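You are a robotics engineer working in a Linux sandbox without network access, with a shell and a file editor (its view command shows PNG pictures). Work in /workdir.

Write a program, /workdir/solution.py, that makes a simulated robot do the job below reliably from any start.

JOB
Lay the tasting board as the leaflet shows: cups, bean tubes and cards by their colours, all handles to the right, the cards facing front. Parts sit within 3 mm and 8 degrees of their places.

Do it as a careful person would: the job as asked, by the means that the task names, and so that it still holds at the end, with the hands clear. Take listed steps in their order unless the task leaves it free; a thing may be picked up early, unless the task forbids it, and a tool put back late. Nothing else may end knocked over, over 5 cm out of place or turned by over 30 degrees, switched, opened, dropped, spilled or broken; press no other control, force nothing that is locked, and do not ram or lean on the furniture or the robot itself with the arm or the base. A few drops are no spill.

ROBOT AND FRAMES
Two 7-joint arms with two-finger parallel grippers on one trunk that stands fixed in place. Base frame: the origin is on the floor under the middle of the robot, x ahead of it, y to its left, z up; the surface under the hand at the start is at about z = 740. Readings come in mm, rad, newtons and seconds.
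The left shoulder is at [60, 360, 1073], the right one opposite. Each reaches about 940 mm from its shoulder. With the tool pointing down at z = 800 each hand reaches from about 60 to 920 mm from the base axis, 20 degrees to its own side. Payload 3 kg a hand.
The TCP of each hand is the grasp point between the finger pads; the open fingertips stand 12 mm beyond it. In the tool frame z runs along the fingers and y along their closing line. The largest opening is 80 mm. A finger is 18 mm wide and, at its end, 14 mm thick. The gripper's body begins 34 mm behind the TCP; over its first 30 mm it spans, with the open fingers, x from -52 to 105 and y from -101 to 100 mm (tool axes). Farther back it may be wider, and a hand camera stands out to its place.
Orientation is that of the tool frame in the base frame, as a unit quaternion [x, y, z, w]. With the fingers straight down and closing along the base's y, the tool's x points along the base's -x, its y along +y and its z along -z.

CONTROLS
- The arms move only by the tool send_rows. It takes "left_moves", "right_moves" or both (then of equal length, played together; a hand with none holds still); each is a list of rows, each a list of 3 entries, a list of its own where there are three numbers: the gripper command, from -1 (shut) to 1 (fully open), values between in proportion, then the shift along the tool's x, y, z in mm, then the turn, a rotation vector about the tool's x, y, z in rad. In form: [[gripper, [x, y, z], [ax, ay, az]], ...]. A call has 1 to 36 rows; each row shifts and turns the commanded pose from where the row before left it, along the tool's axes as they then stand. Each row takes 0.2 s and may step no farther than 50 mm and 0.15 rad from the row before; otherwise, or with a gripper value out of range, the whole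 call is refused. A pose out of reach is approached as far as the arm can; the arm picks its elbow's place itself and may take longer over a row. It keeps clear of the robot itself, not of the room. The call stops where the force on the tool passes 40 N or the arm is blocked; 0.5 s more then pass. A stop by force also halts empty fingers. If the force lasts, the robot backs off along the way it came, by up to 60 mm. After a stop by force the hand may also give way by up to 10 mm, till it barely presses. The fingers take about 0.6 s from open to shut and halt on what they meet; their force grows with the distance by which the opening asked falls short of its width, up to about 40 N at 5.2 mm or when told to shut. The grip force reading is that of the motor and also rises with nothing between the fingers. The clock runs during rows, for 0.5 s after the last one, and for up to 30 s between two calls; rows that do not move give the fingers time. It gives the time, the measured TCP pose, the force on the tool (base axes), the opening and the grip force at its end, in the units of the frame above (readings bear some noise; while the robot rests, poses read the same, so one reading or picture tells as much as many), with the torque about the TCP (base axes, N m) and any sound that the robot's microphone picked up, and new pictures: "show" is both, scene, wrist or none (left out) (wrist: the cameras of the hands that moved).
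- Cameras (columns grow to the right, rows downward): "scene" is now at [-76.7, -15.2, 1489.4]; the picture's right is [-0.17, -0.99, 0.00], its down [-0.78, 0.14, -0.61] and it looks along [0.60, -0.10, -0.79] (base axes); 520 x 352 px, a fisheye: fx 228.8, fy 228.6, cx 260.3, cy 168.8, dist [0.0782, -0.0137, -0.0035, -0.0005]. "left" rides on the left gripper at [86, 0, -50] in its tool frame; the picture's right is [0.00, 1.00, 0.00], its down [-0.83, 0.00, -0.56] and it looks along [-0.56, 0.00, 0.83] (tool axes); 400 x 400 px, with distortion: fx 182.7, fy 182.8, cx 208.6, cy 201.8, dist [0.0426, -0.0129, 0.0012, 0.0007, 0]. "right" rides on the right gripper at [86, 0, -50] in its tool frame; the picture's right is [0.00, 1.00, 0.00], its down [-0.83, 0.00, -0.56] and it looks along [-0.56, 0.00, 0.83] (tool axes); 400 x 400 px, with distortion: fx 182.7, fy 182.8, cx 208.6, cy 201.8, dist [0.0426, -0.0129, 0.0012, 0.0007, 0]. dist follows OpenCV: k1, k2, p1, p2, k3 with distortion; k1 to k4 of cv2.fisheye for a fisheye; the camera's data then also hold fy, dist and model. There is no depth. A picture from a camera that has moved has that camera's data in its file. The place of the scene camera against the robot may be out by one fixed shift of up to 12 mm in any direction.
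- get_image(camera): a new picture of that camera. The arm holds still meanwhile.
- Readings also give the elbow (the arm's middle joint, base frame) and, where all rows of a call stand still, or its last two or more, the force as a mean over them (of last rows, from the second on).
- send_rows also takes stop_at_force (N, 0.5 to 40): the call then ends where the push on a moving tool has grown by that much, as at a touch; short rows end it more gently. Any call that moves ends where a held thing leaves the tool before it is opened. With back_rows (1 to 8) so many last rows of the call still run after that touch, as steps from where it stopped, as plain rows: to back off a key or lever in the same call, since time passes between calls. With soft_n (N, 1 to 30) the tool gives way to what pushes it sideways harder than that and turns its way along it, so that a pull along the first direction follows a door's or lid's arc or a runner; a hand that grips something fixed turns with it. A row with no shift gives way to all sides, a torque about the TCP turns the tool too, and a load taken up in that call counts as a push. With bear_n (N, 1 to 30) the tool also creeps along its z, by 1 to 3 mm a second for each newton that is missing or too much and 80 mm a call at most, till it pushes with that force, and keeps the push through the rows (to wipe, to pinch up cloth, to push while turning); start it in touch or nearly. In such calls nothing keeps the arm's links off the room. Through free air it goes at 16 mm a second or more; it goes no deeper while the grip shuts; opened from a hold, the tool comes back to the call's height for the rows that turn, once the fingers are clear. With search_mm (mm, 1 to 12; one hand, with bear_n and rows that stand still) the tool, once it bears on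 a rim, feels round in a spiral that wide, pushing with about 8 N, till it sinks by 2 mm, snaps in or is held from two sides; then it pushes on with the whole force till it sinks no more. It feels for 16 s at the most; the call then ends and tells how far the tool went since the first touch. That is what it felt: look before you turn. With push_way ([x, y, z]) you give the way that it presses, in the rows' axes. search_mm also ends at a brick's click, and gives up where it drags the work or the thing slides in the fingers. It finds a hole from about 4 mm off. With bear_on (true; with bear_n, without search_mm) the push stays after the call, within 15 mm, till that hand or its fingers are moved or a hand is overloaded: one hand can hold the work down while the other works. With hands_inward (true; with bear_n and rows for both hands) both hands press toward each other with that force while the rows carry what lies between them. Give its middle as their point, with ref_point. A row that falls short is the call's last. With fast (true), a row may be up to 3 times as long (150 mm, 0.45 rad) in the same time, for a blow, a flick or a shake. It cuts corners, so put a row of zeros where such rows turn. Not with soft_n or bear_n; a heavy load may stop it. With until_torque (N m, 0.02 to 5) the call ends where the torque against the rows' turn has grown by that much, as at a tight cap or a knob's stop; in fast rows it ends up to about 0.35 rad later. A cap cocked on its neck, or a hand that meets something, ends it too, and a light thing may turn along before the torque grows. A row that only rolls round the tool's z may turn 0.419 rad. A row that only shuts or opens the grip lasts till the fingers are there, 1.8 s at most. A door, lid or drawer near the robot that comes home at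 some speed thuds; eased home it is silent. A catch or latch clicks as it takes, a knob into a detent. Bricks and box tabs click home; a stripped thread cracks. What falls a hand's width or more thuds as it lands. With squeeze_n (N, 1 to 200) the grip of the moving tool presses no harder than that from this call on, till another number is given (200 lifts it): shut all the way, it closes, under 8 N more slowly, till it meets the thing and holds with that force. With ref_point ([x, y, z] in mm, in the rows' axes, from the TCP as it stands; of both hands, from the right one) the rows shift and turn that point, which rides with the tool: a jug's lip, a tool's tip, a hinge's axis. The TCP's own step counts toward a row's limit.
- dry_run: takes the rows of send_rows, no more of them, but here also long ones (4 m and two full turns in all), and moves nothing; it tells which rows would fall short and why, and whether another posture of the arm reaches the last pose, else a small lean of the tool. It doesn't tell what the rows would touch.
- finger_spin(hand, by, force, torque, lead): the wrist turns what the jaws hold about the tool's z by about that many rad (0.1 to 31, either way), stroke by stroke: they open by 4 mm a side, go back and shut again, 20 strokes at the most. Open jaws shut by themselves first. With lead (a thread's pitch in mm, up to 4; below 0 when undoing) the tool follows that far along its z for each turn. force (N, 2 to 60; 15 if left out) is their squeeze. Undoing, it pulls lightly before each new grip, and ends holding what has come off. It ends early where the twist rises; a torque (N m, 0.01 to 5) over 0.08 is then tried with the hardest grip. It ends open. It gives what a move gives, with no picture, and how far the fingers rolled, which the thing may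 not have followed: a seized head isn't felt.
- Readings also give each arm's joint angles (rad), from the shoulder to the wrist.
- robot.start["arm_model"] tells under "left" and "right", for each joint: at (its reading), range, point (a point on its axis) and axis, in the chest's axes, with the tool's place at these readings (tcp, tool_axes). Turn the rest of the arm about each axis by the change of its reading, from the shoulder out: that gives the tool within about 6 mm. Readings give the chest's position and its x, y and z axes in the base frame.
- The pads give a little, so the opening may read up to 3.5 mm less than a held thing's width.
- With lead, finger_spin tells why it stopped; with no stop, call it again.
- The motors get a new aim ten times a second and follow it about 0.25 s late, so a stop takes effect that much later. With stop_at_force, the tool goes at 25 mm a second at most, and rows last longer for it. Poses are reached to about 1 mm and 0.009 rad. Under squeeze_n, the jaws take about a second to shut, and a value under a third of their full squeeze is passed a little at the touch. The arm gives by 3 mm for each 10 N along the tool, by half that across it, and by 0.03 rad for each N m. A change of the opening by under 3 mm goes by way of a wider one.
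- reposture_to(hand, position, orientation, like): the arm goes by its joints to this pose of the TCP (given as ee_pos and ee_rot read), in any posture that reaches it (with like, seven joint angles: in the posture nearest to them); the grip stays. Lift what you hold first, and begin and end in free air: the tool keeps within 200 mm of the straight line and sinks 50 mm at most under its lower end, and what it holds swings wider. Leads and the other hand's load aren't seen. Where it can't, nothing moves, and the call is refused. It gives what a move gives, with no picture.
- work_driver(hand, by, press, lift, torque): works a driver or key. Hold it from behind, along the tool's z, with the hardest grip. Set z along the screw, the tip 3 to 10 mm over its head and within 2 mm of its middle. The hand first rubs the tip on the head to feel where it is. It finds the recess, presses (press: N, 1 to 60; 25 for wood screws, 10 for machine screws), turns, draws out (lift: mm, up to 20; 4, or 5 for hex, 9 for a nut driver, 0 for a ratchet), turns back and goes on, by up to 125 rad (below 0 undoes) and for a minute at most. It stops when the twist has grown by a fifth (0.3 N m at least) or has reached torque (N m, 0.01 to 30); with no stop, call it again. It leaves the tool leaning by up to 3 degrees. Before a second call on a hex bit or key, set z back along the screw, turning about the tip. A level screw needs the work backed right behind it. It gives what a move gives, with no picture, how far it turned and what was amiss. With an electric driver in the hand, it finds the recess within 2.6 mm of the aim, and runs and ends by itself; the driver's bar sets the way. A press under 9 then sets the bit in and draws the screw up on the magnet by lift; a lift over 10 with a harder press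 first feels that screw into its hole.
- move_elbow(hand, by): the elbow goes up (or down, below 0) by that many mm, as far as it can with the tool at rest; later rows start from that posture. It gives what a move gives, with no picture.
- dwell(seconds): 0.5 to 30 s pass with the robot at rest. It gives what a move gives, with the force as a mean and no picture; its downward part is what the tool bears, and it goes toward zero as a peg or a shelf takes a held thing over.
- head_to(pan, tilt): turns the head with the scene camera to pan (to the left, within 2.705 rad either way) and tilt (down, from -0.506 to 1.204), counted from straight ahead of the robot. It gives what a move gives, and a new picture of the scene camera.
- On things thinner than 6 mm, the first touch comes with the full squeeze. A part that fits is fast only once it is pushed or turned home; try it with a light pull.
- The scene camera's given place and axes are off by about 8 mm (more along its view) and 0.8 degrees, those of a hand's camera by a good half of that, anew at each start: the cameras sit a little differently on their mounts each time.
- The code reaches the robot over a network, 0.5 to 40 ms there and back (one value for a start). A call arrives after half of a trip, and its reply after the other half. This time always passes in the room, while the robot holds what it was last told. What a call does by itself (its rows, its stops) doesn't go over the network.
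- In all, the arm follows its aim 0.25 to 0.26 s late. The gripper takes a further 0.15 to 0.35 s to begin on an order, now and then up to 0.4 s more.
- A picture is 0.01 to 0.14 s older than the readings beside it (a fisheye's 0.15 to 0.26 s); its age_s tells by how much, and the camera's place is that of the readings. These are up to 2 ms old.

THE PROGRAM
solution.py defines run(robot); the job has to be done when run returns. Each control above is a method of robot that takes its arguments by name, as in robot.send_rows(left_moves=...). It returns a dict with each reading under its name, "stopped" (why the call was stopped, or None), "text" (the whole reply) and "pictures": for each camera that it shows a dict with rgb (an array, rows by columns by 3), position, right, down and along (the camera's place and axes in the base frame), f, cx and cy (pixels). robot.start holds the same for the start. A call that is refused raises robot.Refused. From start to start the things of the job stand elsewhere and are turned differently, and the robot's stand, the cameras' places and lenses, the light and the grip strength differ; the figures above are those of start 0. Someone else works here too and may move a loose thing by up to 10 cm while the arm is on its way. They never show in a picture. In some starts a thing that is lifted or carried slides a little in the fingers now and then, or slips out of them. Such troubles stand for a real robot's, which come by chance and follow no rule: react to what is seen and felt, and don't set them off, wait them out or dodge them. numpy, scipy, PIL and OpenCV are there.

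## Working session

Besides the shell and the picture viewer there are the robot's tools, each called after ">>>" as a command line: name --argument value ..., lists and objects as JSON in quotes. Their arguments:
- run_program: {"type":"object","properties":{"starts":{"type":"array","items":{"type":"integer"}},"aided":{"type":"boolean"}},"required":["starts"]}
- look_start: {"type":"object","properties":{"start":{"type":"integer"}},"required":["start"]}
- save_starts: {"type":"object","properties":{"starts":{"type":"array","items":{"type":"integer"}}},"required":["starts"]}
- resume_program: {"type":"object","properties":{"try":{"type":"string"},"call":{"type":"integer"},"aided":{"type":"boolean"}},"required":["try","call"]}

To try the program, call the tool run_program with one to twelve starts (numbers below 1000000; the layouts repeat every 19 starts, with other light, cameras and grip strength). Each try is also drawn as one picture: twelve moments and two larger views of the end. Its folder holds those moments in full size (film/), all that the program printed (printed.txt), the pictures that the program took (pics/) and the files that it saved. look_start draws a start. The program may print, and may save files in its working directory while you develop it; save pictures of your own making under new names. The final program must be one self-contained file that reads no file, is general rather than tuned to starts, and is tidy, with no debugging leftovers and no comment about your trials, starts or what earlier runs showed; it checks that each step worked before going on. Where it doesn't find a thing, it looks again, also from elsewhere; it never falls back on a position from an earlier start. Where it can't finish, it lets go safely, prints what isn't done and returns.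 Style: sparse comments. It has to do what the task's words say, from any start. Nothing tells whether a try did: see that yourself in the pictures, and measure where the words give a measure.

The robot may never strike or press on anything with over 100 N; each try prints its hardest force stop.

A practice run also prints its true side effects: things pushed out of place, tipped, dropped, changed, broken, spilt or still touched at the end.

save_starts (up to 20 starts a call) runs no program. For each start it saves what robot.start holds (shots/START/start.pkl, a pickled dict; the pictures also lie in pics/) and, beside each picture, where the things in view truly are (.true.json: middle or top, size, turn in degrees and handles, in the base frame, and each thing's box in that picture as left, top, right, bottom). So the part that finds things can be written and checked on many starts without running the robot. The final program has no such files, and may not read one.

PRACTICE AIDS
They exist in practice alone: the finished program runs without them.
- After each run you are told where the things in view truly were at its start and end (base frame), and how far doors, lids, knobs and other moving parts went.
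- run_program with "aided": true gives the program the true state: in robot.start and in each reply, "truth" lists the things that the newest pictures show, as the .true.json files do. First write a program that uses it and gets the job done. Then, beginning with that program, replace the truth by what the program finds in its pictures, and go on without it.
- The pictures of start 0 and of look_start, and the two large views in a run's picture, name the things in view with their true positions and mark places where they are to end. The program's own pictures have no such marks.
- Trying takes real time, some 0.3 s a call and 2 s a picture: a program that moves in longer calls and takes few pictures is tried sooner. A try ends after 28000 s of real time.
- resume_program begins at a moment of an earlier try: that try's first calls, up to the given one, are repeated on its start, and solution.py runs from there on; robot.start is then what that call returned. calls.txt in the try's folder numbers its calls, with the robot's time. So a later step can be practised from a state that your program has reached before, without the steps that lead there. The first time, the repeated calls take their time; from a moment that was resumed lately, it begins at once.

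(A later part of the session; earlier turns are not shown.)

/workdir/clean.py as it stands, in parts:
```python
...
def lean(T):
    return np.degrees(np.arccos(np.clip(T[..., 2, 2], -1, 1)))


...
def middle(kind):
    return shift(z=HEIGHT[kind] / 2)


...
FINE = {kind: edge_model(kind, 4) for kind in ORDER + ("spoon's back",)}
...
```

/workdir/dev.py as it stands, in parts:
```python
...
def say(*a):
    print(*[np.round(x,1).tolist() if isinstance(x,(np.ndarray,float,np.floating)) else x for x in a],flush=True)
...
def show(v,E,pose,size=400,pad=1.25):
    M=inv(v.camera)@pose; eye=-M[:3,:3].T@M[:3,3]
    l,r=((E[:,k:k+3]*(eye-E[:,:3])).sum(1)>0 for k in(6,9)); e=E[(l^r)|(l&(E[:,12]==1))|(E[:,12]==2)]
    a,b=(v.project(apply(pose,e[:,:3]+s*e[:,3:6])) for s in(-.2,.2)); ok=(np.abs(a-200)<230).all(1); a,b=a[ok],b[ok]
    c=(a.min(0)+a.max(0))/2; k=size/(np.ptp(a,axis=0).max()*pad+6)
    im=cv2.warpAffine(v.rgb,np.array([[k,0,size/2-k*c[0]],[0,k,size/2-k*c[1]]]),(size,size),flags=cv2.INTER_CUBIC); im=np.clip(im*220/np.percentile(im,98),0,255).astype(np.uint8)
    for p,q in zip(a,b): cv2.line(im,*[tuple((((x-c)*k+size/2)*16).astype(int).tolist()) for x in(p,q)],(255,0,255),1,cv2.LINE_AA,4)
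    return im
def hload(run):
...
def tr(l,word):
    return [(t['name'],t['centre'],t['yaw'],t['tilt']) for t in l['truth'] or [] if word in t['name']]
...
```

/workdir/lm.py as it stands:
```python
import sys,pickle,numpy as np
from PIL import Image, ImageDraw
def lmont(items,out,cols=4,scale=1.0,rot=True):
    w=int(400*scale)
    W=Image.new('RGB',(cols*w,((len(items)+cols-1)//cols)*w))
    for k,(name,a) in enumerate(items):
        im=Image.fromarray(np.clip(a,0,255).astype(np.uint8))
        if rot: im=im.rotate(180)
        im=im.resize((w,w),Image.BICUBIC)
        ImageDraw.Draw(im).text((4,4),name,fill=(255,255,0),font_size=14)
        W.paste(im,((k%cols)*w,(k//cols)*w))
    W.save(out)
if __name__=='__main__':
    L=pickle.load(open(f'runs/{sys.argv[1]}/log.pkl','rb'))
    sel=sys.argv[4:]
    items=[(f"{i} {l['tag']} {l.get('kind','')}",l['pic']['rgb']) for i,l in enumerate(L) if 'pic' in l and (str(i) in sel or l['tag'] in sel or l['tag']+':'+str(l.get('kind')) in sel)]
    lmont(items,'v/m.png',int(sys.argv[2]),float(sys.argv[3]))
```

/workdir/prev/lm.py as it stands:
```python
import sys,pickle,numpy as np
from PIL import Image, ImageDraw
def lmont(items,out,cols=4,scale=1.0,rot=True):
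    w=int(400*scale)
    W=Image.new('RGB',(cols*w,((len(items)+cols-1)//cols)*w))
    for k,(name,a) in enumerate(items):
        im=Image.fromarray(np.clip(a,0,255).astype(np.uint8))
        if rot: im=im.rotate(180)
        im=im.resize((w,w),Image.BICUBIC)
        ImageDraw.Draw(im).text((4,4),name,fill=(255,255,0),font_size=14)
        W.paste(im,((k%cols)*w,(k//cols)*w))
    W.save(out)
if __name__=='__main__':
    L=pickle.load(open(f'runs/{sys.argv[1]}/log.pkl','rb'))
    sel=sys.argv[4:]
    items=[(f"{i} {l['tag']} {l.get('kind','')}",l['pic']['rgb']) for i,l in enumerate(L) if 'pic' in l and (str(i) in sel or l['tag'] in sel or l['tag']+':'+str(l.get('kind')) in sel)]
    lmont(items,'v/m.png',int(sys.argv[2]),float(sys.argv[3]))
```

>>> run_program --starts '[69,70,72,74,76,79,84,85]' --aided true

```text
start 69: the program ran to its end; ended at 556 s after 375 calls; force stops 0; side effects: none; picture: runs/037_start69/film.png
truly, at the start (base frame, mm): tasting board middle [513.0, 4.0, 752.0], turned -84.0 degrees; red origin card middle [528.0, -272.0, 779.0], turned -87.0 degrees; red bean tube middle [642.0, -345.0, 791.0], turned -87.0 degrees; small water glass middle [788.0, 359.0, 762.0], turned -83.0 degrees; red tasting cup middle [610.0, 394.0, 774.0], turned -70.0 degrees; tasting spoon middle [422.0, -416.0, 759.0], turned 3.0 degrees; green origin card middle [648.0, -266.0, 779.0], turned -87.0 degrees; green bean tube middle [432.0, -356.0, 791.0], turned -87.0 degrees; small water glass middle [470.0, 581.0, 776.0], turned -165.0 degrees; green tasting cup middle [421.0, 393.0, 774.0], turned -105.0 degrees; tasting spoon middle [540.0, -410.0, 759.0], turned 3.0 degrees; blue origin card middle [408.0, -278.0, 779.0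], turned -87.0 degrees; blue bean tube middle [537.0, -351.0, 791.0], turned -87.0 degrees; small water glass middle [610.0, 286.0, 784.0], turned -74.0 degrees; blue tasting cup middle [520.0, 395.0, 774.0], turned -55.0 degrees; tasting spoon middle [658.0, -404.0, 759.0], turned 3.0 degrees
truly, at the end (base frame, mm): tasting board middle [513.0, 4.0, 752.0], turned -84.0 degrees; red origin card middle [581.0, 148.0, 781.0], turned -84.0 degrees; red bean tube middle [642.0, -345.0, 791.0], turned -87.0 degrees; small water glass middle [788.0, 359.0, 762.0], turned -83.0 degrees; red tasting cup middle [610.0, 394.0, 774.0], turned -70.0 degrees; tasting spoon middle [422.0, -416.0, 759.0], turned 3.0 degrees; green origin card middle [591.0, 40.0, 781.0], turned -85.0 degrees; green bean tube middle [432.0, -356.0, 791.0], turned -87.0 degrees; small water glass middle [470.0, 581.0, 776.0], turned -165.0 degrees; green tasting cup middle [421.0, 393.0, 774.0], turned -105.0 degrees; tasting spoon middle [540.0, -410.0, 759.0], turned 3.0 degrees; blue origin card middle [605.0, -69.0, 781.0], turned -84.0 degrees; blue bean tube middle [537.0, -351.0, 791.0], turned -87.0 degrees; small water glass middle [610.0, 286.0, 784.0], turned -74.0 degrees; blue tasting cup middle [520.0, 395.0, 774.0], turned -55.0 degrees; tasting spoon middle [658.0, -404.0, 759.0], turned 3.0 degrees
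the right hand holds nothing
dropped
no way was found to move the green card
The board is laid.

start 70: the program ran to its end; ended at 813 s after 533 calls; force stops 0; side effects: none; picture: runs/037_start70/film.png
truly, at the start (base frame, mm): tasting board middle [530.0, 118.0, 752.0], turned 98.0 degrees; red origin card middle [475.0, -164.0, 779.0], turned -93.0 degrees; red bean tube middle [581.0, -248.0, 791.0], turned -93.0 degrees; small water glass middle [334.0, 236.0, 776.0], turned -109.0 degrees; red tasting cup middle [560.0, 494.0, 774.0], turned -70.0 degrees; tasting spoon middle [356.0, -297.0, 759.0], turned -3.0 degrees; green origin card middle [595.0, -170.0, 779.0], turned -93.0 degrees; green bean tube middle [371.0, -239.0, 791.0], turned -93.0 degrees; small water glass middle [719.0, 493.0, 776.0], turned -139.0 degrees; green tasting cup middle [371.0, 493.0, 774.0], turned -105.0 degrees; tasting spoon middle [473.0, -302.0, 759.0], turned -3.0 degrees; blue origin card middle [355.0, -159.0, 779.0], turned -93.0 degrees; blue bean tube middle [476.0, -243.0, 791.0], turned -93.0 degrees; small water glass middle [343.0, 76.0, 776.0], turned 118.0 degrees; blue tasting cup middle [470.0, 495.0, 774.0], turned -55.0 degrees; tasting spoon middle [591.0, -308.0, 759.0], turned -3.0 degrees
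truly, at the end (base frame, mm): tasting board middle [530.0, 119.0, 752.0], turned 98.0 degrees; red origin card middle [467.0, -27.0, 781.0], turned 98.0 degrees; red bean tube middle [581.0, -248.0, 791.0], turned -93.0 degrees; small water glass middle [345.0, 603.0, 776.0], turned -48.0 degrees; red tasting cup middle [560.0, 494.0, 774.0], turned -70.0 degrees; tasting spoon middle [356.0, -297.0, 759.0], turned -3.0 degrees; green origin card middle [452.0, 81.0, 781.0], turned 98.0 degrees; green bean tube middle [371.0, -239.0, 791.0], turned -93.0 degrees; small water glass middle [719.0, 493.0, 776.0], turned -139.0 degrees; green tasting cup middle [371.0, 493.0, 774.0], turned -105.0 degrees; tasting spoon middle [474.0, -302.0, 759.0], turned -3.0 degrees; blue origin card middle [439.0, 187.0, 781.0], turned 98.0 degrees; blue bean tube middle [476.0, -243.0, 791.0], turned -93.0 degrees; small water glass middle [417.0, -14.0, 775.0], turned 107.0 degrees; blue tasting cup middle [470.0, 495.0, 774.0], turned -55.0 degrees; tasting spoon middle [591.0, -308.0, 759.0], turned -3.0 degrees
the right hand holds nothing
dropped
the right hand holds nothing
The board is laid.

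start 72: the program ran to its end; ended at 1514 s after 1183 calls; force stops 0; side effects: none; picture: runs/037_start72/film.png
truly, at the start (base frame, mm): tasting board middle [623.0, -90.0, 752.0], turned 99.0 degrees; red origin card middle [608.0, -363.0, 779.0], turned -90.0 degrees; red bean tube middle [719.0, -442.0, 791.0], turned -90.0 degrees; small water glass middle [435.0, 179.0, 784.0], turned 59.0 degrees; red tasting cup middle [665.0, 308.0, 774.0], turned -73.0 degrees; tasting spoon middle [496.0, -501.0, 759.0], turned 0.0 degrees; green origin card middle [728.0, -363.0, 779.0], turned -90.0 degrees; green bean tube middle [509.0, -442.0, 791.0], turned -90.0 degrees; small water glass middle [555.0, 211.0, 784.0], turned -93.0 degrees; green tasting cup middle [476.0, 317.0, 774.0], turned -108.0 degrees; tasting spoon middle [614.0, -501.0, 759.0], turned 0.0 degrees; blue origin card middle [488.0, -363.0, 779.0], turned -90.0 degrees; blue bean tube middle [614.0, -442.0, 791.0], turned -90.0 degrees; small water glass middle [637.0, 208.0, 784.0], turned -93.0 degrees; blue tasting cup middle [575.0, 313.0, 774.0], turned -58.0 degrees; tasting spoon middle [732.0, -501.0, 759.0], turned 0.0 degrees
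truly, at the end (base frame, mm): tasting board middle [623.0, -90.0, 752.0], turned 99.0 degrees; red origin card middle [564.0, -236.0, 781.0], turned 99.0 degrees; red bean tube middle [718.0, -442.0, 791.0], turned -90.0 degrees; small water glass middle [435.0, 179.0, 784.0], turned 59.0 degrees; red tasting cup middle [665.0, 308.0, 774.0], turned -73.0 degrees; green origin card middle [624.0, -253.0, 765.0], turned -114.0 degrees; green bean tube middle [508.0, -442.0, 791.0], turned -90.0 degrees; small water glass middle [555.0, 211.0, 784.0], turned -93.0 degrees; green tasting cup middle [476.0, 317.0, 774.0], turned -108.0 degrees; tasting spoon middle [614.0, -501.0, 759.0], turned 0.0 degrees; blue origin card middle [529.0, -23.0, 781.0], turned -81.0 degrees; blue bean tube middle [613.0, -442.0, 791.0], turned -90.0 degrees; small water glass middle [637.0, 208.0, 784.0], turned -93.0 degrees; blue tasting cup middle [575.0, 313.0, 774.0], turned -58.0 degrees; sugar cube pot middle [420.0, 59.0, 761.0], turned -151.0 degrees; tasting fittings board middle [613.0, -427.0, 750.0], turned -90.0 degrees
the right hand holds nothing
dropped
the red card may not be where it should be
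dev guard

start 74: the program ran to its end; ended at 1296 s after 778 calls; force stops 0; side effects: none; picture: runs/037_start74/film.png
truly, at the start (base frame, mm): tasting board middle [616.0, -28.0, 752.0], turned -86.0 degrees; red origin card middle [587.0, -325.0, 779.0], turned -87.0 degrees; red bean tube middle [720.0, -414.0, 791.0], turned -71.0 degrees; small water glass middle [419.0, 156.0, 776.0], turned -84.0 degrees; red tasting cup middle [662.0, 370.0, 774.0], turned -66.0 degrees; tasting spoon middle [481.0, -468.0, 759.0], turned 3.0 degrees; green origin card middle [706.0, -318.0, 779.0], turned -87.0 degrees; green bean tube middle [491.0, -409.0, 791.0], turned -87.0 degrees; small water glass middle [560.0, 275.0, 784.0], turned -47.0 degrees; green tasting cup middle [456.0, 356.0, 774.0], turned -100.0 degrees; tasting spoon middle [599.0, -462.0, 759.0], turned 3.0 degrees; blue origin card middle [467.0, -331.0, 779.0], turned -87.0 degrees; blue bean tube middle [596.0, -403.0, 791.0], turned -87.0 degrees; small water glass middle [444.0, 81.0, 776.0], turned 72.0 degrees; blue tasting cup middle [554.0, 366.0, 774.0], turned -50.0 degrees; tasting spoon middle [717.0, -456.0, 759.0], turned 3.0 degrees
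truly, at the end (base frame, mm): tasting board middle [616.0, -28.0, 752.0], turned -86.0 degrees; red origin card middle [688.0, 114.0, 781.0], turned -86.0 degrees; red bean tube middle [720.0, -411.0, 791.0], turned -72.0 degrees; small water glass middle [419.0, 156.0, 776.0], turned -84.0 degrees; red tasting cup middle [662.0, 370.0, 774.0], turned -66.0 degrees; tasting spoon middle [481.0, -466.0, 759.0], turned 3.0 degrees; green origin card middle [696.0, 6.0, 781.0], turned 94.0 degrees; green bean tube middle [491.0, -405.0, 791.0], turned -87.0 degrees; small water glass middle [560.0, 275.0, 784.0], turned -47.0 degrees; green tasting cup middle [456.0, 356.0, 774.0], turned -100.0 degrees; tasting spoon middle [599.0, -460.0, 759.0], turned 3.0 degrees; blue origin card middle [703.0, -101.0, 781.0], turned -86.0 degrees; blue bean tube middle [596.0, -400.0, 791.0], turned -87.0 degrees; small water glass middle [444.0, 81.0, 776.0], turned 72.0 degrees; blue tasting cup middle [554.0, 366.0, 774.0], turned -50.0 degrees; tasting spoon middle [716.0, -454.0, 759.0], turned 3.0 degrees
the right hand holds nothing
dropped
the right hand holds nothing
Not done: card of the green column

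start 76: the program ran to its end; ended at 1595 s after 1082 calls; force stops 0; side effects: none; picture: runs/037_start76/film.png
truly, at the start (base frame, mm): tasting board middle [592.0, -52.0, 752.0], turned -89.0 degrees; red origin card middle [590.0, -316.0, 779.0], turned -90.0 degrees; red bean tube middle [700.0, -395.0, 791.0], turned -90.0 degrees; small water glass middle [622.0, 220.0, 784.0], turned 174.0 degrees; red tasting cup middle [683.0, 354.0, 774.0], turned 35.0 degrees; tasting spoon middle [477.0, -454.0, 759.0], turned 0.0 degrees; green origin card middle [710.0, -316.0, 779.0], turned -90.0 degrees; green bean tube middle [490.0, -395.0, 791.0], turned -90.0 degrees; small water glass middle [698.0, 260.0, 784.0], turned -35.0 degrees; green tasting cup middle [471.0, 371.0, 774.0], turned -108.0 degrees; tasting spoon middle [595.0, -454.0, 759.0], turned 0.0 degrees; blue origin card middle [470.0, -316.0, 779.0], turned -90.0 degrees; blue bean tube middle [595.0, -395.0, 791.0], turned -90.0 degrees; small water glass middle [436.0, 152.0, 776.0], turned -162.0 degrees; blue tasting cup middle [570.0, 368.0, 774.0], turned -58.0 degrees; tasting spoon middle [713.0, -454.0, 759.0], turned 0.0 degrees
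truly, at the end (base frame, mm): tasting board middle [592.0, -52.0, 752.0], turned -89.0 degrees; red origin card middle [671.0, 85.0, 781.0], turned 91.0 degrees; red bean tube middle [700.0, -395.0, 791.0], turned -90.0 degrees; small water glass middle [622.0, 220.0, 784.0], turned 174.0 degrees; red tasting cup middle [683.0, 354.0, 774.0], turned 35.0 degrees; tasting spoon middle [477.0, -454.0, 759.0], turned 0.0 degrees; green origin card middle [716.0, -160.0, 756.0], turned -89.0 degrees; green bean tube middle [490.0, -395.0, 791.0], turned -90.0 degrees; small water glass middle [698.0, 260.0, 784.0], turned -35.0 degrees; green tasting cup middle [471.0, 371.0, 774.0], turned -108.0 degrees; blue origin card middle [675.0, -130.0, 781.0], turned 90.0 degrees; blue bean tube middle [595.0, -395.0, 791.0], turned -90.0 degrees; small water glass middle [436.0, 152.0, 776.0], turned -162.0 degrees; blue tasting cup middle [570.0, 368.0, 774.0], turned -58.0 degrees; sugar cube pot middle [813.0, 343.0, 761.0], turned 62.0 degrees; tasting leaflet middle [853.0, -24.0, 873.0], turned -89.0 degrees
the right hand holds nothing
dropped
the right hand holds nothing
dev guard

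start 79: the program ran to its end; ended at 1765 s after 1210 calls; force stops 0; side effects: none; picture: runs/037_start79/film.png
truly, at the start (base frame, mm): tasting board middle [591.0, 111.0, 752.0], turned -93.0 degrees; red origin card middle [575.0, -171.0, 779.0], turned -87.0 degrees; red bean tube middle [690.0, -243.0, 791.0], turned -87.0 degrees; small water glass middle [429.0, 253.0, 776.0], turned 164.0 degrees; red tasting cup middle [662.0, 493.0, 774.0], turned -69.0 degrees; tasting spoon middle [471.0, -315.0, 759.0], turned 3.0 degrees; green origin card middle [695.0, -164.0, 779.0], turned -87.0 degrees; green bean tube middle [480.0, -256.0, 791.0], turned -87.0 degrees; small water glass middle [695.0, 375.0, 784.0], turned 64.0 degrees; green tasting cup middle [472.0, 489.0, 774.0], turned -104.0 degrees; tasting spoon middle [589.0, -308.0, 759.0], turned 3.0 degrees; blue origin card middle [456.0, -178.0, 779.0], turned -87.0 degrees; blue bean tube middle [585.0, -250.0, 791.0], turned -87.0 degrees; small water glass middle [438.0, 382.0, 784.0], turned 109.0 degrees; blue tasting cup middle [572.0, 492.0, 774.0], turned -54.0 degrees; tasting spoon middle [706.0, -301.0, 759.0], turned 3.0 degrees
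truly, at the end (base frame, mm): tasting board middle [591.0, 111.0, 752.0], turned -93.0 degrees; red origin card middle [678.0, 242.0, 781.0], turned -92.0 degrees; red bean tube middle [690.0, -243.0, 791.0], turned -87.0 degrees; small water glass middle [429.0, 253.0, 776.0], turned 164.0 degrees; red tasting cup middle [662.0, 493.0, 774.0], turned -69.0 degrees; tasting spoon middle [471.0, -315.0, 759.0], turned 3.0 degrees; green origin card middle [711.0, 35.0, 756.0], turned -93.0 degrees; green bean tube middle [480.0, -256.0, 791.0], turned -87.0 degrees; small water glass middle [695.0, 375.0, 784.0], turned 64.0 degrees; green tasting cup middle [472.0, 489.0, 774.0], turned -104.0 degrees; tasting spoon middle [589.0, -308.0, 759.0], turned 3.0 degrees; blue origin card middle [667.0, 27.0, 781.0], turned -93.0 degrees; blue bean tube middle [585.0, -250.0, 791.0], turned -87.0 degrees; small water glass middle [438.0, 382.0, 784.0], turned 109.0 degrees; blue tasting cup middle [572.0, 492.0, 774.0], turned -54.0 degrees; tasting spoon middle [706.0, -301.0, 759.0], turned 3.0 degrees
the left hand holds nothing
dropped
the left hand holds nothing
Not done: card of the green column

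start 84: the program ran to its end; ended at 1147 s after 845 calls; force stops 0; side effects: none; picture: runs/037_start84/film.png
truly, at the start (base frame, mm): tasting board middle [494.0, -56.0, 752.0], turned -90.0 degrees; red origin card middle [490.0, -316.0, 779.0], turned -90.0 degrees; red bean tube middle [580.0, -412.0, 791.0], turned -126.0 degrees; small water glass middle [408.0, 230.0, 784.0], turned -35.0 degrees; red tasting cup middle [546.0, 352.0, 774.0], turned -68.0 degrees; tasting spoon middle [377.0, -454.0, 759.0], turned 0.0 degrees; green origin card middle [610.0, -316.0, 779.0], turned -90.0 degrees; green bean tube middle [390.0, -395.0, 791.0], turned -90.0 degrees; small water glass middle [337.0, -90.0, 776.0], turned 173.0 degrees; green tasting cup middle [357.0, 344.0, 774.0], turned -103.0 degrees; tasting spoon middle [495.0, -454.0, 759.0], turned 0.0 degrees; blue origin card middle [370.0, -316.0, 779.0], turned -90.0 degrees; blue bean tube middle [495.0, -395.0, 791.0], turned -90.0 degrees; small water glass middle [719.0, 215.0, 776.0], turned -127.0 degrees; blue tasting cup middle [456.0, 350.0, 774.0], turned -53.0 degrees; tasting spoon middle [613.0, -454.0, 759.0], turned 0.0 degrees
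truly, at the end (base frame, mm): tasting board middle [494.0, -56.0, 752.0], turned -90.0 degrees; red origin card middle [576.0, 80.0, 781.0], turned -90.0 degrees; red bean tube middle [580.0, -412.0, 791.0], turned -126.0 degrees; small water glass middle [408.0, 230.0, 784.0], turned -35.0 degrees; red tasting cup middle [546.0, 352.0, 774.0], turned -68.0 degrees; tasting spoon middle [377.0, -454.0, 759.0], turned 0.0 degrees; green origin card middle [617.0, -214.0, 756.0], turned 180.0 degrees; green bean tube middle [390.0, -395.0, 791.0], turned -90.0 degrees; small water glass middle [337.0, -90.0, 776.0], turned 173.0 degrees; green tasting cup middle [357.0, 344.0, 774.0], turned -103.0 degrees; tasting spoon middle [495.0, -454.0, 759.0], turned 0.0 degrees; blue origin card middle [576.0, -136.0, 781.0], turned 90.0 degrees; blue bean tube middle [495.0, -395.0, 791.0], turned -90.0 degrees; small water glass middle [719.0, 215.0, 776.0], turned -127.0 degrees; blue tasting cup middle [456.0, 350.0, 774.0], turned -53.0 degrees; tasting spoon middle [613.0, -454.0, 759.0], turned 0.0 degrees
the right hand holds nothing
dropped
the right hand holds nothing
Not done: card of the green column, card of the blue column

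start 85: the program ran to its end; ended at 1178 s after 839 calls; force stops 0; side effects: none; picture: runs/037_start85/film.png
truly, at the start (base frame, mm): tasting board middle [481.0, -7.0, 752.0], turned -90.0 degrees; red origin card middle [490.0, -266.0, 779.0], turned -90.0 degrees; red bean tube middle [600.0, -345.0, 791.0], turned -90.0 degrees; small water glass middle [309.0, 294.0, 784.0], turned 57.0 degrees; red tasting cup middle [534.0, 402.0, 774.0], turned -70.0 degrees; tasting spoon middle [377.0, -404.0, 759.0], turned 0.0 degrees; green origin card middle [610.0, -266.0, 779.0], turned -90.0 degrees; green bean tube middle [390.0, -345.0, 791.0], turned -90.0 degrees; small water glass middle [318.0, 146.0, 776.0], turned -6.0 degrees; green tasting cup middle [345.0, 403.0, 774.0], turned -105.0 degrees; tasting spoon middle [495.0, -404.0, 759.0], turned 0.0 degrees; blue origin card middle [370.0, -266.0, 779.0], turned -90.0 degrees; blue bean tube middle [495.0, -345.0, 791.0], turned -90.0 degrees; small water glass middle [694.0, 282.0, 776.0], turned -170.0 degrees; blue tasting cup middle [444.0, 403.0, 774.0], turned -55.0 degrees; tasting spoon middle [613.0, -404.0, 759.0], turned 0.0 degrees
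truly, at the end (base frame, mm): tasting board middle [481.0, -7.0, 752.0], turned -90.0 degrees; red origin card middle [565.0, 129.0, 781.0], turned -90.0 degrees; red bean tube middle [600.0, -345.0, 791.0], turned -90.0 degrees; small water glass middle [309.0, 294.0, 784.0], turned 57.0 degrees; red tasting cup middle [534.0, 402.0, 774.0], turned -70.0 degrees; tasting spoon middle [377.0, -404.0, 759.0], turned 0.0 degrees; green origin card middle [563.0, 21.0, 781.0], turned -89.0 degrees; green bean tube middle [390.0, -345.0, 791.0], turned -90.0 degrees; small water glass middle [318.0, 146.0, 776.0], turned -6.0 degrees; green tasting cup middle [345.0, 403.0, 774.0], turned -105.0 degrees; tasting spoon middle [495.0, -404.0, 759.0], turned 0.0 degrees; blue origin card middle [562.0, -87.0, 781.0], turned -90.0 degrees; blue bean tube middle [495.0, -345.0, 791.0], turned -90.0 degrees; small water glass middle [694.0, 282.0, 776.0], turned -170.0 degrees; blue tasting cup middle [444.0, 403.0, 774.0], turned -55.0 degrees; tasting spoon middle [613.0, -404.0, 759.0], turned 0.0 degrees
the right hand holds nothing
dropped
the right hand holds nothing
Not done: card of the green column
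```

```bash
cd /workdir; cat > tf.sh <<'EOF'
#!/bin/bash
# compact trace
grep -E "^(!!|== |REVIEWED \[\(|TOPP|real|  search)" $1/trace.txt | grep -vE "ELBOW|hand holds nothing$|^!! dropped" | sed -E 's/ origin| tasting//g; s/\.0([], )])/\1/g; s/ shun.*//; s/contact //; s/may not be where it should be/?/' | cut -c1-${2:-130} | uniq
EOF
chmod +x tf.sh; for s in 69 70; do echo "#### $s"; ./tf.sh runs/037_start$s; done; echo "#### 72"; ./tf.sh runs/037_start72 | head -70
```

```text
#### 69
== plan 5 red card right [0, 0, 56] tilt 0.6 0 cost 2.7 seat [580.1, 147.2, 750.1] 0
!!DROP red card 5 [542.9, -183.9, 804.2]
  search red card [(141, 580, -222, 749, 90)] 8 s
REVIEWED [('red card', [586, -252, 749], -171, 90)]
== DIG red card ['green card']
REVIEWED [('red card', [586, -252, 749], -171, 90)]
!! no way was found to move the green card
== plan 44 green card right [0, 0, 56] tilt 0.2 0 cost 2 seat [590.7, 39.7, 750.1] 0
!!DROP green card 17 [602.3, 10.1, 804.6]
  search green card [(161, 603, 15, 765, 90)] 11 s
REVIEWED [('green card', [573, 13, 765], -86, 90)]
== plan 78 green card left [0, 0, 25] tilt 0 0 cost 3.6 HALT [442.3, 37.1, 765.1] 90
REVIEWED [('green card', [413, 34, 765], -84, 90)]
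== plan 106 green card left [0, 0, 56] tilt 45 45 cost 2.9 seat [590.7, 39.7, 750.1] 0
== plan 150 blue card right [0, 0, 56] tilt 0.7 0 cost 1.7 seat [601.4, -67.8, 750.1] 0
!!DROP blue card 42 [511.4, -167.7, 804.4]
  search blue card [(157, 515, -167, 765, 89), (99, 594, -162, 765, 89), (57, 538, -166, 765, 89)] 4 s
REVIEWED [('blue card', [546, -165, 765], -86, 90)]
== plan 181 blue card right [0, 0, 33] tilt 0 0 cost 3.6 HALT [463.1, -162.9, 765.1] 90
REVIEWED [('blue card', [467, -194, 765], -174, 90)]
== plan 217 blue card right [0, 0, 56] tilt 30.3 60 cost 4.8 seat [601.4, -67.8, 750.1] 0
REVIEWED [('blue card', [467, -194, 765], -174, 90)]
!! the blue card ?
== plan 240 blue card right [0, 0, 56] tilt 30 60 cost 5.1 seat [601.4, -67.8, 750.1] 0
!! the blue card ?
== plan 275 red card right [0, 0, 25] tilt 0 0 cost 4.8 HALT [560.1, -153.3, 765.1] 90
REVIEWED [('red card', [563, -185, 765], -174, 90)]
== plan 312 red card right [0, 0, 56] tilt 30 60 cost 5.6 seat [580.1, 147.2, 750.1] 0
!! the red card ?
!! The board is laid.
real 437 rss 192 96
#### 70
== plan 4 red card right [0, 0, 56] tilt 0.5 0 cost 1.7 seat [466.6, -26.7, 749.5] 0
!!DROP red card 5 [466.3, -43, 803]
  search red card [(127, 454, -48, 767, 106), (51, 391, -4, 741, 72)] 14 s
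REVIEWED [('red card', [430, -31, 759], 59, 108)]
== plan 32 red card right [0, 0, 25] tilt 21.8 0 cost 7.2 HALT [485.6, -48.4, 764.5] 90
REVIEWED [('red card', [455, -53, 765], 98, 90)]
== plan 67 red card right [0, 0, 56] tilt 30 60 cost 2.4 seat [466.6, -26.7, 749.5] 0
== plan 119 green card right [0, 0, 56] tilt 0.2 0 cost 2.4 seat [452.4, 80.3, 749.5] 0
!!DROP green card 31 [542.5, -36.5, 802.4]
  search green card [(119, 538, -31, 764, 0)] 4 s
== plan 151 green card left [0, 0, 56] tilt 0.3 0 cost 1.1 seat [452.4, 80.3, 749.5] 0
== plan 183 blue card left [0, 0, 56] tilt 14.9 15 cost 2.7 seat [438.1, 187.4, 749.5] 0
!!DROP blue card 47 [437.5, 166.2, 843.4]
  search blue card [(155, 428, 169, 770, 118)] 8 s
REVIEWED [('blue card', [401, 164, 756], 98, 119)]
== plan 214 green card left [0, 0, 56] tilt 3 0 cost 0 seat [452.4, 80.3, 749.5] 0
REVIEWED [('blue card', [400, 165, 756], 98, 119)]
== DIG blue card ['glass', 'glass']
== plan 246 glass left [0, 0, 56] tilt 0 0 cost 0.6 HALT [384, -40, 739.5] 0
!!DROP glass 63 [394.3, -31.9, 805]
  search glass [(60, 566, -5, 773, 87)] 10 s
REVIEWED [('small water glass', [422, -14, 776], 106, 54)]
== plan 296 glass left [0, 0, 56] tilt 15 15 cost 1.5 HALT [344, 604, 739.5] 0
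== plan 323 blue card left [0, 0, 25] tilt 29.4 0 cost 3.1 HALT [584.8, 206.9, 764.5] 90
== plan 351 red card right [0, 0, 56] tilt 22 15 cost 0.5 seat [466.6, -26.7, 749.5] 0
  search glass [(55, 335, -185, 772, 98), (49, 641, -67, 782, 89)] 13 s
REVIEWED [('small water glass', [417, -14, 775], 107, 58)]
== plan 422 blue card left [0, 0, 25] tilt 0 0 cost 4.2 HALT [444.3, 269.9, 764.5] 90
  search blue card [(156, 444, 270, 765, 89)] 5 s
  search glass [(42, 392, 275, 766, 91)] 9 s
REVIEWED [('blue card', [440, 300, 765], 8, 90)]
== plan 469 blue card left [0, 0, 56] tilt 30 60 cost 4.6 seat [438.1, 187.4, 749.5] 0
  search glass [] 7 s
  search glass [(85, 430, 231, 780, 79), (44, 597, 5, 783, 87)] 9 s
!! The board is laid.
real 603 rss 213 129
#### 72
== plan 5 red card right [0, 0, 56] tilt 0.8 0 cost 1.8 seat [563.5, -236.5, 749.3] 0
!!DROP red card 5 [577.4, -285.5, 802.2]
  search red card [(100, 585, -284, 764, 89), (73, 620, -213, 764, 89)] 14 s
REVIEWED [('red card', [598, -257, 765], -27, 90)]
== plan 34 red card right [0, 0, 33] tilt 0 0 cost 3.8 HALT [570.5, -178.7, 764.3] 90
REVIEWED [('red card', [541, -184, 765], 99, 90)]
== plan 68 red card right [0, 0, 56] tilt 30 60 cost 2.5 seat [563.5, -236.5, 749.3] 0
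REVIEWED [('red card', [541, -184, 765], 99, 90)]
!! the red card ?
== plan 95 red card right [0, 0, 56] tilt 30 60 cost 2.5 seat [563.5, -236.5, 749.3] 0
REVIEWED [('red card', [539, -183, 765], 98, 90)]
!! the red card does not go down
== plan 257 green card right [0, 0, 56] tilt 0.1 0 cost 2.1 seat [546.4, -129.9, 749.3] 0
!!DROP green card 50 [613.3, -216.9, 803.9]
  search green card [(137, 617, -214, 764, 89), (87, 663, -149, 764, 89)] 8 s
REVIEWED [('red card', [539, -183, 765], 98, 90), ('green card', [634, -189, 765], -35, 90)]
== plan 287 green card right [0, 0, 33] tilt 0 0 cost 3.7 HALT [616.4, -253.3, 764.3] 90
REVIEWED [('green card', [622, -284, 765], -170, 90)]
== plan 323 green card right [0, 0, 56] tilt 30 60 cost 4.9 seat [546.4, -129.9, 749.3] 0
REVIEWED [('red card', [539, -183, 765], 98, 90), ('green card', [623, -290, 765], -171, 90)]
!! the green card does not go down
== plan 484 green card right [0, 0, 56] tilt 29.7 60 cost 5.2 seat [546.3, -129.9, 749.3] 0
REVIEWED [('green card', [623, -291, 765], -171, 90)]
!! the green card does not go down
== plan 651 blue card right [0, 0, 56] tilt 15.6 15 cost 2 seat [529.3, -23.2, 749.3] 0
!!DROP blue card 110 [525.8, -18.6, 803.5]
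  search blue card [(149, 589, -43, 764, 89), (39, 568, -33, 764, 89)] 4 s
REVIEWED [('blue card', [560, -31, 765], 66, 90)]
== plan 683 blue card right [0, 0, 25] tilt 0 0 cost 3.2 HALT [551.4, -60.2, 764.3] 90
REVIEWED [('red card', [538, -182, 765], 99, 90), ('blue card', [521, -66, 765], 99, 90)]
== plan 718 blue card right [0, 0, 56] tilt 45 45 cost 2.8 seat [529.3, -23.2, 749.3] 0
REVIEWED [('blue card', [529, -23, 781], -81, 180)]
== plan 757 red card right [0, 0, 56] tilt 50 40 cost 3.5 seat [563.5, -236.5, 749.3] 0
REVIEWED [('green card', [623, -291, 765], -171, 90)]
== plan 800 green card right [0, 0, 56] tilt 30 60 cost 11.9 seat [546.4, -129.9, 749.3] 0
REVIEWED [('green card', [623, -292, 765], -170, 90)]
!! the green card does not go down
== plan 961 blue card right [11, 0, 11.9] tilt 30 60 cost 7.8 HALT [460.5, -129.2, 769.3] 90
REVIEWED [('blue card', [529, -23, 781], -81, 180)]
!! the blue card ?
== plan 979 green card right [0, 0, 56] tilt 29.7 60 cost 11.5 seat [546.4, -129.9, 749.3] 0
!! the right arm stopped: out of reach
== DIG green card []
!! the right arm stopped: out of reach
  search green card [(151, 596, -240, 766, 87), (91, 668, -272, 764, 89), (61, 652, -263, 763, 4)] 5 s
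REVIEWED [('green card', [624, -253, 765], -114, 90)]
!! no way was found to move the green card
!! the right arm stopped: out of reach
== nudge green card [595.6, -240, 766.2] [11.6, -0.9, -16.3] -0.0
!! the right arm stopped: out of reach
== nudge green card [595.6, -240, 766.2] [11.6, -0.9, -16.3] -0.0
!! the right arm stopped: out of reach
real 1051 rss 238 185
```

```bash
cd /workdir; sed -n '/== plan 95 /,/== plan 257/p' runs/037_start72/trace.txt | cut -c1-170 | head -30; echo ...;  sed -n '/== plan 323 /,/== plan 484/p' runs/037_start72/trace.txt | cut -c1-170 | head -16; echo ...; sed -n '/== plan 961 /,$p' runs/037_start72/trace.txt | cut -c1-200 | head -36
```

```text
== plan 95 red card right contact [0.0, 0.0, 56.0] tilt 30.0 60.0 cost 2.5 seat [563.5, -236.5, 749.3] 0.0 shun 0 took 0.6 real 117
   sight 26 red card m 94 d [1.5, 0.1]
   down -0.2 [-0.5, 0.2] 
   sight 27 red card m 17 d [4.6, 0.1]
   elbow right [241.9, -212.6, 1305.5] [-0.4, -0.1, -0.4]
   load 28 m [47, 66] d [2.5, 0.2, 6.5] 6.8 w 59.1
   board fit 1 81 [-0.6, 0.3]
   down -0.1 [-0.6, -0.4] 
   down 15.8 [0.2, 0.8] stop
   load 29 m [68, 65] d [0.0, 0.0, 0.0] 0.0 w 59.1
   down 0.9 [-0.1, -1.8] 
   down 15.9 [-0.1, -0.3] stop
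   down 0.8 [-0.3, 0.8] 
   down 15.8 [-0.2, -0.8] stop
   down -1.1 [1.2, -0.1] 
   down 15.8 [-0.4, -0.1] stop
   load 30 m [69, 69] d [0.0, 0.0, 0.0] 0.0 w 59.3
   down 0.2 [-1.1, 0.6] 
   down 15.9 [-0.2, -0.7] stop
   load 31 m [69, 66] d [0.0, 0.0, 0.0] 0.0 w 59.3
   down 0.2 [0.7, 0.6] 
   down 15.8 [0.2, -0.7] stop
   down -0.0 [-0.2, 1.5] 
   down 15.7 [0.2, 0.2] stop
   down 0.3 [-0.4, -0.6] 
   down 15.8 [-0.1, 0.3] stop
   load 32 m [66, 62] d [0.0, 0.0, 0.0] 0.0 w 59.3
   down 0.3 [0.3, 0.1] 
   down 15.6 [0.3, -0.0] stop
   load 33 m [63, 64] d [0.0, 0.0, 0.0] 0.0 w 59.2
...
== plan 323 green card right contact [0.0, 0.0, 56.0] tilt 30.0 60.0 cost 4.9 seat [546.4, -129.9, 749.3] 0.0 shun 1 took 0.7 real 331
   sight 64 green card m 111 d [1.8, 0.1]
   down 0.1 [-0.5, 0.7] 
   sight 65 green card m 34 d [4.8, 0.0]
   load 66 m [61, 87] d [-2.1, -0.0, 7.6] 5.7 w 59.2
   board fit 1 72 [-0.3, -0.2]
   down 0.1 [-0.3, 0.0] 
   down 11.8 [-0.2, 0.3] stop
   load 67 m [80, 79] d [0.2, 0.0, 0.2] 0.1 w 59.2
   down -0.4 [0.3, -0.5] 
   down 11.6 [-0.1, 0.5] stop
   down -0.6 [-0.6, -0.7] 
   down 12.1 [0.3, 0.2] stop
   down 0.3 [-0.3, 0.5] 
   down 11.9 [0.6, -1.0] stop
   load 68 m [80, 80] d [-0.1, 0.1, -0.1] 0.1 w 59.2
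...
== plan 961 blue card right contact [11.0, 0.0, 11.9] tilt 30.0 60.0 cost 7.8 HALT [460.5, -129.2, 769.3] 90.0 shun 4 took 1.7 real 891
   elbow right [252.4, -328.9, 1334.2] [-0.4, -0.1, 1.0]
   sight 164 blue card m -21 d [0.7, 1.0]
  measure 169 blue card 77 [528.5, -22.4, 811.3] d [0.1, 0.7]
  measure 169 dish 78 [419.2, 60.5, 739.3] d [0.3, 0.0]
REVIEWED [('blue origin card', [529.0, -23.0, 781.0], -81.0, 180)]
!! the blue card may not be where it should be
== plan 979 green card right contact [0.0, 0.0, 56.0] tilt 29.7 60.0 cost 11.5 seat [546.4, -129.9, 749.3] 0.0 shun 4 took 0.7 real 905
   sight 170 green card m 131 d [0.2, 0.1]
   down 0.8 [-0.1, 0.6] 
   sight 171 green card m 36 d [5.7, 0.3]
   load 172 m [53, 86] d [4.9, 0.1, 6.9] 7.2 w 59.5
   board fit 1 88 [0.6, -0.2]
   down -0.0 [-1.2, 0.4] 
   down 17.0 [0.0, -1.1] stop
   load 173 m [72, 72] d [0.0, 0.0, 0.0] 0.0 w 59.5
   down 0.6 [-0.3, 0.6] 
   down 16.9 [0.2, -0.2] stop
   down 0.3 [0.8, -0.5] 
   down 16.9 [-0.1, 0.5] stop
   down 0.1 [0.4, -0.0] 
   down 16.7 [-0.1, -0.9] stop
   load 174 m [84, 82] d [0.0, -0.0, 0.1] 0.3 w 59.5
   down 0.0 [0.0, 0.5] 
   down 16.7 [0.2, 0.8] stop
   load 175 m [75, 74] d [0.0, 0.0, 0.0] 0.0 w 59.5
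   down -0.6 [-0.3, 0.4] 
   down 16.8 [-0.1, -0.2] stop
   down 0.4 [0.6, -0.2] 
   down 16.8 [-0.2, 0.1] stop
   down 0.5 [0.1, -0.3] 
   down 16.9 [-0.7, -0.2] stop
   load 176 m [85, 80] d [0.2, 0.0, 0.2] 0.0 w 59.5
   down 0.1 [1.8, 0.2] 
   down 16.7 [-0.3, -0.0] stop
   load 177 m [81, 80] d [-0.2, -0.0, -0.1] 0.0 w 59.5
```

```bash
cd /workdir; for s in 74 76; do echo "#### $s"; ./tf.sh runs/037_start$s 120| grep -v "search.*\[\]" | awk '!(/^REVIEWED/ && s[$0]++)' | head -56; done
```

```text
#### 74
== plan 4 red card right [0, 0, 56] tilt 15.7 15 cost 3.1 seat [687.2, 113.4, 750.1] 0
!!DROP red card 5 [613, -193.5, 803.9]
  search red card [(106, 616, -197, 765, 90), (88, 696, -194, 765, 89)] 7 s
REVIEWED [('red card', [647, -196, 765], -88, 90)]
== plan 34 red card right [0, 0, 33] tilt 0 0 cost 4 HALT [561.7, -193.3, 765.1] 90
REVIEWED [('red card', [565, -225, 765], -176, 90)]
== plan 65 red card right [0, 0, 56] tilt 30 60 cost 7.8 seat [687.2, 113.4, 750.1] 0
  search red card [(98, 587, -121, 765, 89), (79, 664, -101, 765, 89)] 7 s
REVIEWED [('red card', [617, -112, 765], -76, 90)]
!! the right arm stopped: stopped in row 10 (right hand): the held thing left the tool; the commanded pose is now the me
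== plan 94 red card right [0, 0, 33] tilt 0 0 cost 3.9 HALT [555, -112.6, 765.1] 90
REVIEWED [('red card', [523, -115, 765], 94, 90)]
== plan 129 green card right [0, 0, 56] tilt 0.1 0 cost 1.9 seat [694.9, 5.7, 750.1] 0
!!DROP green card 37 [707.9, -275.2, 803.3]
  search green card [(170, 632, -256, 747, 86)] 8 s
REVIEWED [('green card', [661, -268, 747], -114, 94)]
== nudge green card [632.4, -256.4, 746.7] [19.6, 2, 3.6] 0.0
  search spoon [(38, 801, -251, 740, 0)] 12 s
REVIEWED [('green card', [651, -284, 749], -113, 90)]
== plan 197 blue card right [0, 0, 56] tilt 16.5 15 cost 1.6 seat [702.6, -102.1, 750.1] 0
!!DROP blue card 54 [482.6, -319.1, 879]
  search blue card [(140, 484, -319, 749, 89), (101, 564, -315, 749, 89)] 10 s
== nudge blue card [484.1, -319.2, 749.1] [2.9, -0, -19.8] -0.0
REVIEWED [('green card', [651, -284, 749], -113, 90), ('blue card', [532, -314, 749], -87, 90)]
== plan 253 red card left [0, 0, 56] tilt 55 35 cost 4.4 seat [687.2, 113.4, 750.1] 0
== plan 298 green card right [0, 0, 33] tilt 0 0 cost 3.6 HALT [626.6, -188.7, 765.1] 90
  search spoon [(55, 587, -331, 756, 0)] 24 s
REVIEWED [('green card', [630, -221, 765], -176, 90)]
== plan 345 green card right [0, 0, 56] tilt 30 60 cost 5.2 seat [694.9, 5.7, 750.1] 0
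  search spoon [(45, 661, 174, 770, 179)] 7 s
REVIEWED [('green card', [695, 6, 781], -86, 180)]
== plan 397 green card left [0, 0, 56] tilt 0.2 0 cost 0.5 seat [694.9, 5.7, 750.1] 0
REVIEWED [('green card', [696, 6, 781], 94, 180)]
== plan 453 blue card right [0, 0, 33] tilt 0 0 cost 4.1 HALT [557.8, -152.5, 765.1] 90
  search blue card [(150, 558, -152, 765, 89)] 4 s
  search spoon [(42, 510, -107, 748, 0)] 8 s
REVIEWED [('blue card', [527, -155, 765], 95, 90)]
== plan 494 blue card right [0, 0, 56] tilt 50 40 cost 3.8 seat [702.6, -102.1, 750.1] 0
  search spoon [(74, 709, -327, 748, 0), (54, 651, -226, 768, 173)] 15 s
== DIG green card []
!! no way was found to move the green card
== DIG green card []
!! no way was found to move the green card
== DIG green card []
!! no way was found to move the green card
  search green card [(119, 697, 6, 750, 1)] 2 s
  search spoon [(42, 740, -44, 746, 180), (41, 725, 14, 754, 179), (40, 731, -71, 756, 0)] 12 s
== plan 648 green card left [0, 0, 56] tilt 1.1 0 cost 0.5 seat [694.9, 5.5, 750.1] 0
  search spoon [(40, 730, -61, 756, 0), (38, 658, -232, 756, 0)] 6 s
== plan 720 green card left [0, 0, 56] tilt 2.8 0 cost 0.5 seat [695, 5.5, 750.1] 0
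  search spoon [(38, 731, -72, 756, 0)] 6 s
!! Not done: card of the green column
real 1043 rss 262 214
#### 76
== plan 5 red card right [0, 0, 56] tilt 0.7 0 cost 2.5 seat [672.3, 85.4, 749.9] 0
!!DROP red card 5 [636.8, -188.8, 805.6]
  search red card [(104, 632, -195, 768, 89)] 8 s
REVIEWED [('red card', [601, -200, 765], -80, 90)]
== plan 33 red card right [0, 0, 25] tilt 0.9 0 cost 3.8 HALT [527.1, -132.5, 764.9] 90
REVIEWED [('red card', [606, -208, 765], -85, 90)]
== plan 54 red card right [0, 0, 33] tilt 1.3 0 cost 3.8 HALT [527.1, -132.5, 764.9] 90
== plan 75 red card right [0, 0, 33] tilt 0.9 0 cost 4 HALT [527.1, -132.5, 764.9] 90
== plan 103 green card right [0, 0, 56] tilt 0.8 0 cost 1.8 seat [673.7, -22.6, 749.9] 0
!!DROP green card 33 [678.7, -173.7, 806.2]
  search green card [(147, 689, -161, 771, 118)] 5 s
REVIEWED [('red card', [606, -208, 765], -85, 90), ('green card', [716, -160, 756], -89, 119)]
== DIG green card []
!! no way was found to move the green card
== plan 139 blue card right [0, 0, 56] tilt 15.6 15 cost 1.4 seat [675.1, -130.6, 749.9] 0
!!DROP blue card 45 [633.3, -159.9, 811.4]
  search blue card [(155, 572, -137, 765, 89), (42, 595, -140, 765, 89)] 8 s
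REVIEWED [('red card', [606, -208, 765], -85, 90), ('green card', [716, -160, 756], -89, 119), ('blue card', [602, -142,
== nudge blue card [571.7, -136.8, 764.9] [-18, 0, -8.8] -0.0
  search red card [(103, 575, -210, 767, 89)] 8 s
REVIEWED [('red card', [606, -208, 765], -85, 90), ('green card', [716, -160, 756], -89, 119), ('blue card', [612, -128,
== plan 196 red card left [0, 0, 25] tilt 2.1 0 cost 6.4 HALT [525.6, -12.5, 764.9] 90
  search red card [(107, 582, -239, 767, 88)] 6 s
REVIEWED [('red card', [612, -235, 765], -82, 90), ('green card', [716, -160, 756], -89, 119), ('blue card', [612, -128,
== plan 229 red card right [0, 0, 33] tilt 1.9 0 cost 4 HALT [529.2, -213.5, 764.9] 90
  search red card [(113, 647, -245, 768, 91)] 6 s
REVIEWED [('red card', [616, -250, 765], -81, 90), ('green card', [716, -160, 756], -89, 119), ('blue card', [612, -128,
== plan 257 red card right [0, 0, 25] tilt 1.7 0 cost 3.6 HALT [659.2, -211.8, 764.9] 90
REVIEWED [('red card', [660, -242, 765], 0, 90), ('green card', [716, -160, 756], -89, 118), ('blue card', [612, -128, 7
== plan 294 red card right [0, 0, 25] tilt 2.9 0 cost 3.4 HALT [659.2, -211.8, 764.9] 90
  search red card [(132, 693, -270, 767, 88)] 10 s
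REVIEWED [('red card', [693, -239, 765], 0, 90), ('green card', [716, -160, 756], -89, 118), ('blue card', [612, -128, 7
== DIG green card []
!! no way was found to move the green card
== plan 327 blue card right [0, 0, 33] tilt 1.8 0 cost 3.7 HALT [527.1, -132.5, 764.9] 90
REVIEWED [('blue card', [497, -133, 765], 91, 90)]
== plan 361 blue card right [0, 0, 56] tilt 55 35 cost 3.7 seat [675.1, -130.6, 749.9] 0
REVIEWED [('red card', [693, -239, 765], 0, 90), ('green card', [716, -160, 756], -89, 118), ('blue card', [675, -131, 7
== plan 395 blue card right [0, 0, 56] tilt 0.1 0 cost 0.5 seat [675.1, -130.6, 749.9] 0
REVIEWED [('red card', [693, -239, 765], 0, 90), ('green card', [716, -160, 756], -89, 118), ('blue card', [675, -130, 7
== plan 429 red card right [0, 0, 25] tilt 2.3 0 cost 5.7 HALT [527.1, -132.5, 764.9] 90
REVIEWED [('red card', [496, -132, 765], 92, 90)]
== plan 464 red card right [0, 0, 56] tilt 50 40 cost 4.4 seat [672.3, 85.4, 749.9] 0
REVIEWED [('red card', [671, 85, 781], -89, 180)]
== plan 507 red card left [0, 0, 56] tilt 0.7 0 cost 0.5 seat [672.3, 85.4, 749.9] 0
  search red card [(77, 672, 86, 812, 179)] 3 s
REVIEWED [('red card', [671, 85, 781], 91, 180)]
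== plan 553 red card right [-11, 0, 11.9] tilt 30 60 cost 8.8 HALT [436, -109, 769.9] 90
!! the red card ?
== DIG green card []
  search green card [(46, 691, -160, 749, 89)] 7 s
REVIEWED [('green card', [716, -160, 756], -89, 118), ('blue card', [675, -130, 781], 90, 180)]
!! no way was found to move the green card
== plan 601 blue card right [-11, 0, 11.9] tilt 30 60 cost 8.4 HALT [436, -125, 769.9] 90
  search green card [(40, 710, -160, 740, 2)] 4 s
!! the blue card ?
```

```bash
cd /workdir; export OMP_NUM_THREADS=1; cat > t_a.py <<'EOF'
from dev import *
L,arms,sc=hload('037_start72'); items=[]
for i,word in ((26,'red'),(27,'red'),(28,'red'),(29,'red'),(64,'green'),(65,'green'),(66,'green'),(67,'green'),(163,'blue'),(164,'blue'),(171,'green'),(172,'green')):
    l=L[i]; v=l['view']; T=[p[2] for p in l['parts'] if p[:2]==('card',word)][0]
    if l['load']: T=v.tool@l['held']
    say(i,l['tag'],tr(l,word+' origin'),(T@middle('card'))[:3,3],lean(T),T[:3,1])
    items.append(show(v,FINE['card'],T,290,1.5))
cv2.imwrite('v/m.png',np.vstack([np.hstack(items[i:i+4]) for i in range(0,len(items),4)])[...,::-1])
EOF
python t_a.py
```

```text
26 take [('red origin card', [541.0, -184.0, 765.0], 99.0, 90)] [541.1, -182.8, 764.3] 90.0 [-0.0, -0.0, -1.0]
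27 take [('red origin card', [541.0, -184.0, 765.0], 99.0, 90)] [541.7, -182.7, 764.3] 90.0 [-0.0, -0.0, -1.0]
28 put [('red origin card', [564.0, -237.0, 819.0], 99.0, 1)] [563.0, -236.5, 818.6] 0.4 [-1.0, -0.2, 0.0]
29 put [('red origin card', [568.0, -236.0, 807.0], 99.0, 8)] [563.4, -236.3, 804.6] 0.4 [-1.0, -0.2, 0.0]
64 take [('green origin card', [622.0, -284.0, 765.0], -170.0, 90)] [621.8, -282.8, 764.3] 90.0 [0.0, -0.0, -1.0]
65 take [('green origin card', [622.0, -284.0, 765.0], -170.0, 90)] [621.7, -281.8, 764.3] 90.0 [0.0, -0.0, -1.0]
66 put [('green origin card', [548.0, -129.0, 824.0], 99.0, 0)] [546.9, -129.5, 822.0] 0.3 [-1.0, -0.2, 0.0]
67 put [('green origin card', [549.0, -129.0, 809.0], 99.0, 6)] [545.9, -129.7, 800.7] 0.0 [-1.0, -0.2, 0.0]
163 inspect [('blue origin card', [529.0, -23.0, 781.0], -81.0, 180)] [528.8, -22.6, 780.3] 0.1 [-1.0, -0.2, -0.0]
164 take [('blue origin card', [529.0, -23.0, 781.0], -81.0, 180)] [528.1, -22.4, 780.3] 179.6 [-1.0, -0.2, 0.0]
171 take [('green origin card', [623.0, -292.0, 765.0], -170.0, 90)] [622.4, -291.2, 765.9] 89.7 [-0.0, -0.0, -1.0]
172 put [('green origin card', [547.0, -129.0, 819.0], -81.0, 0)] [545.9, -129.4, 818.4] 0.1 [1.0, 0.2, 0.0]
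```

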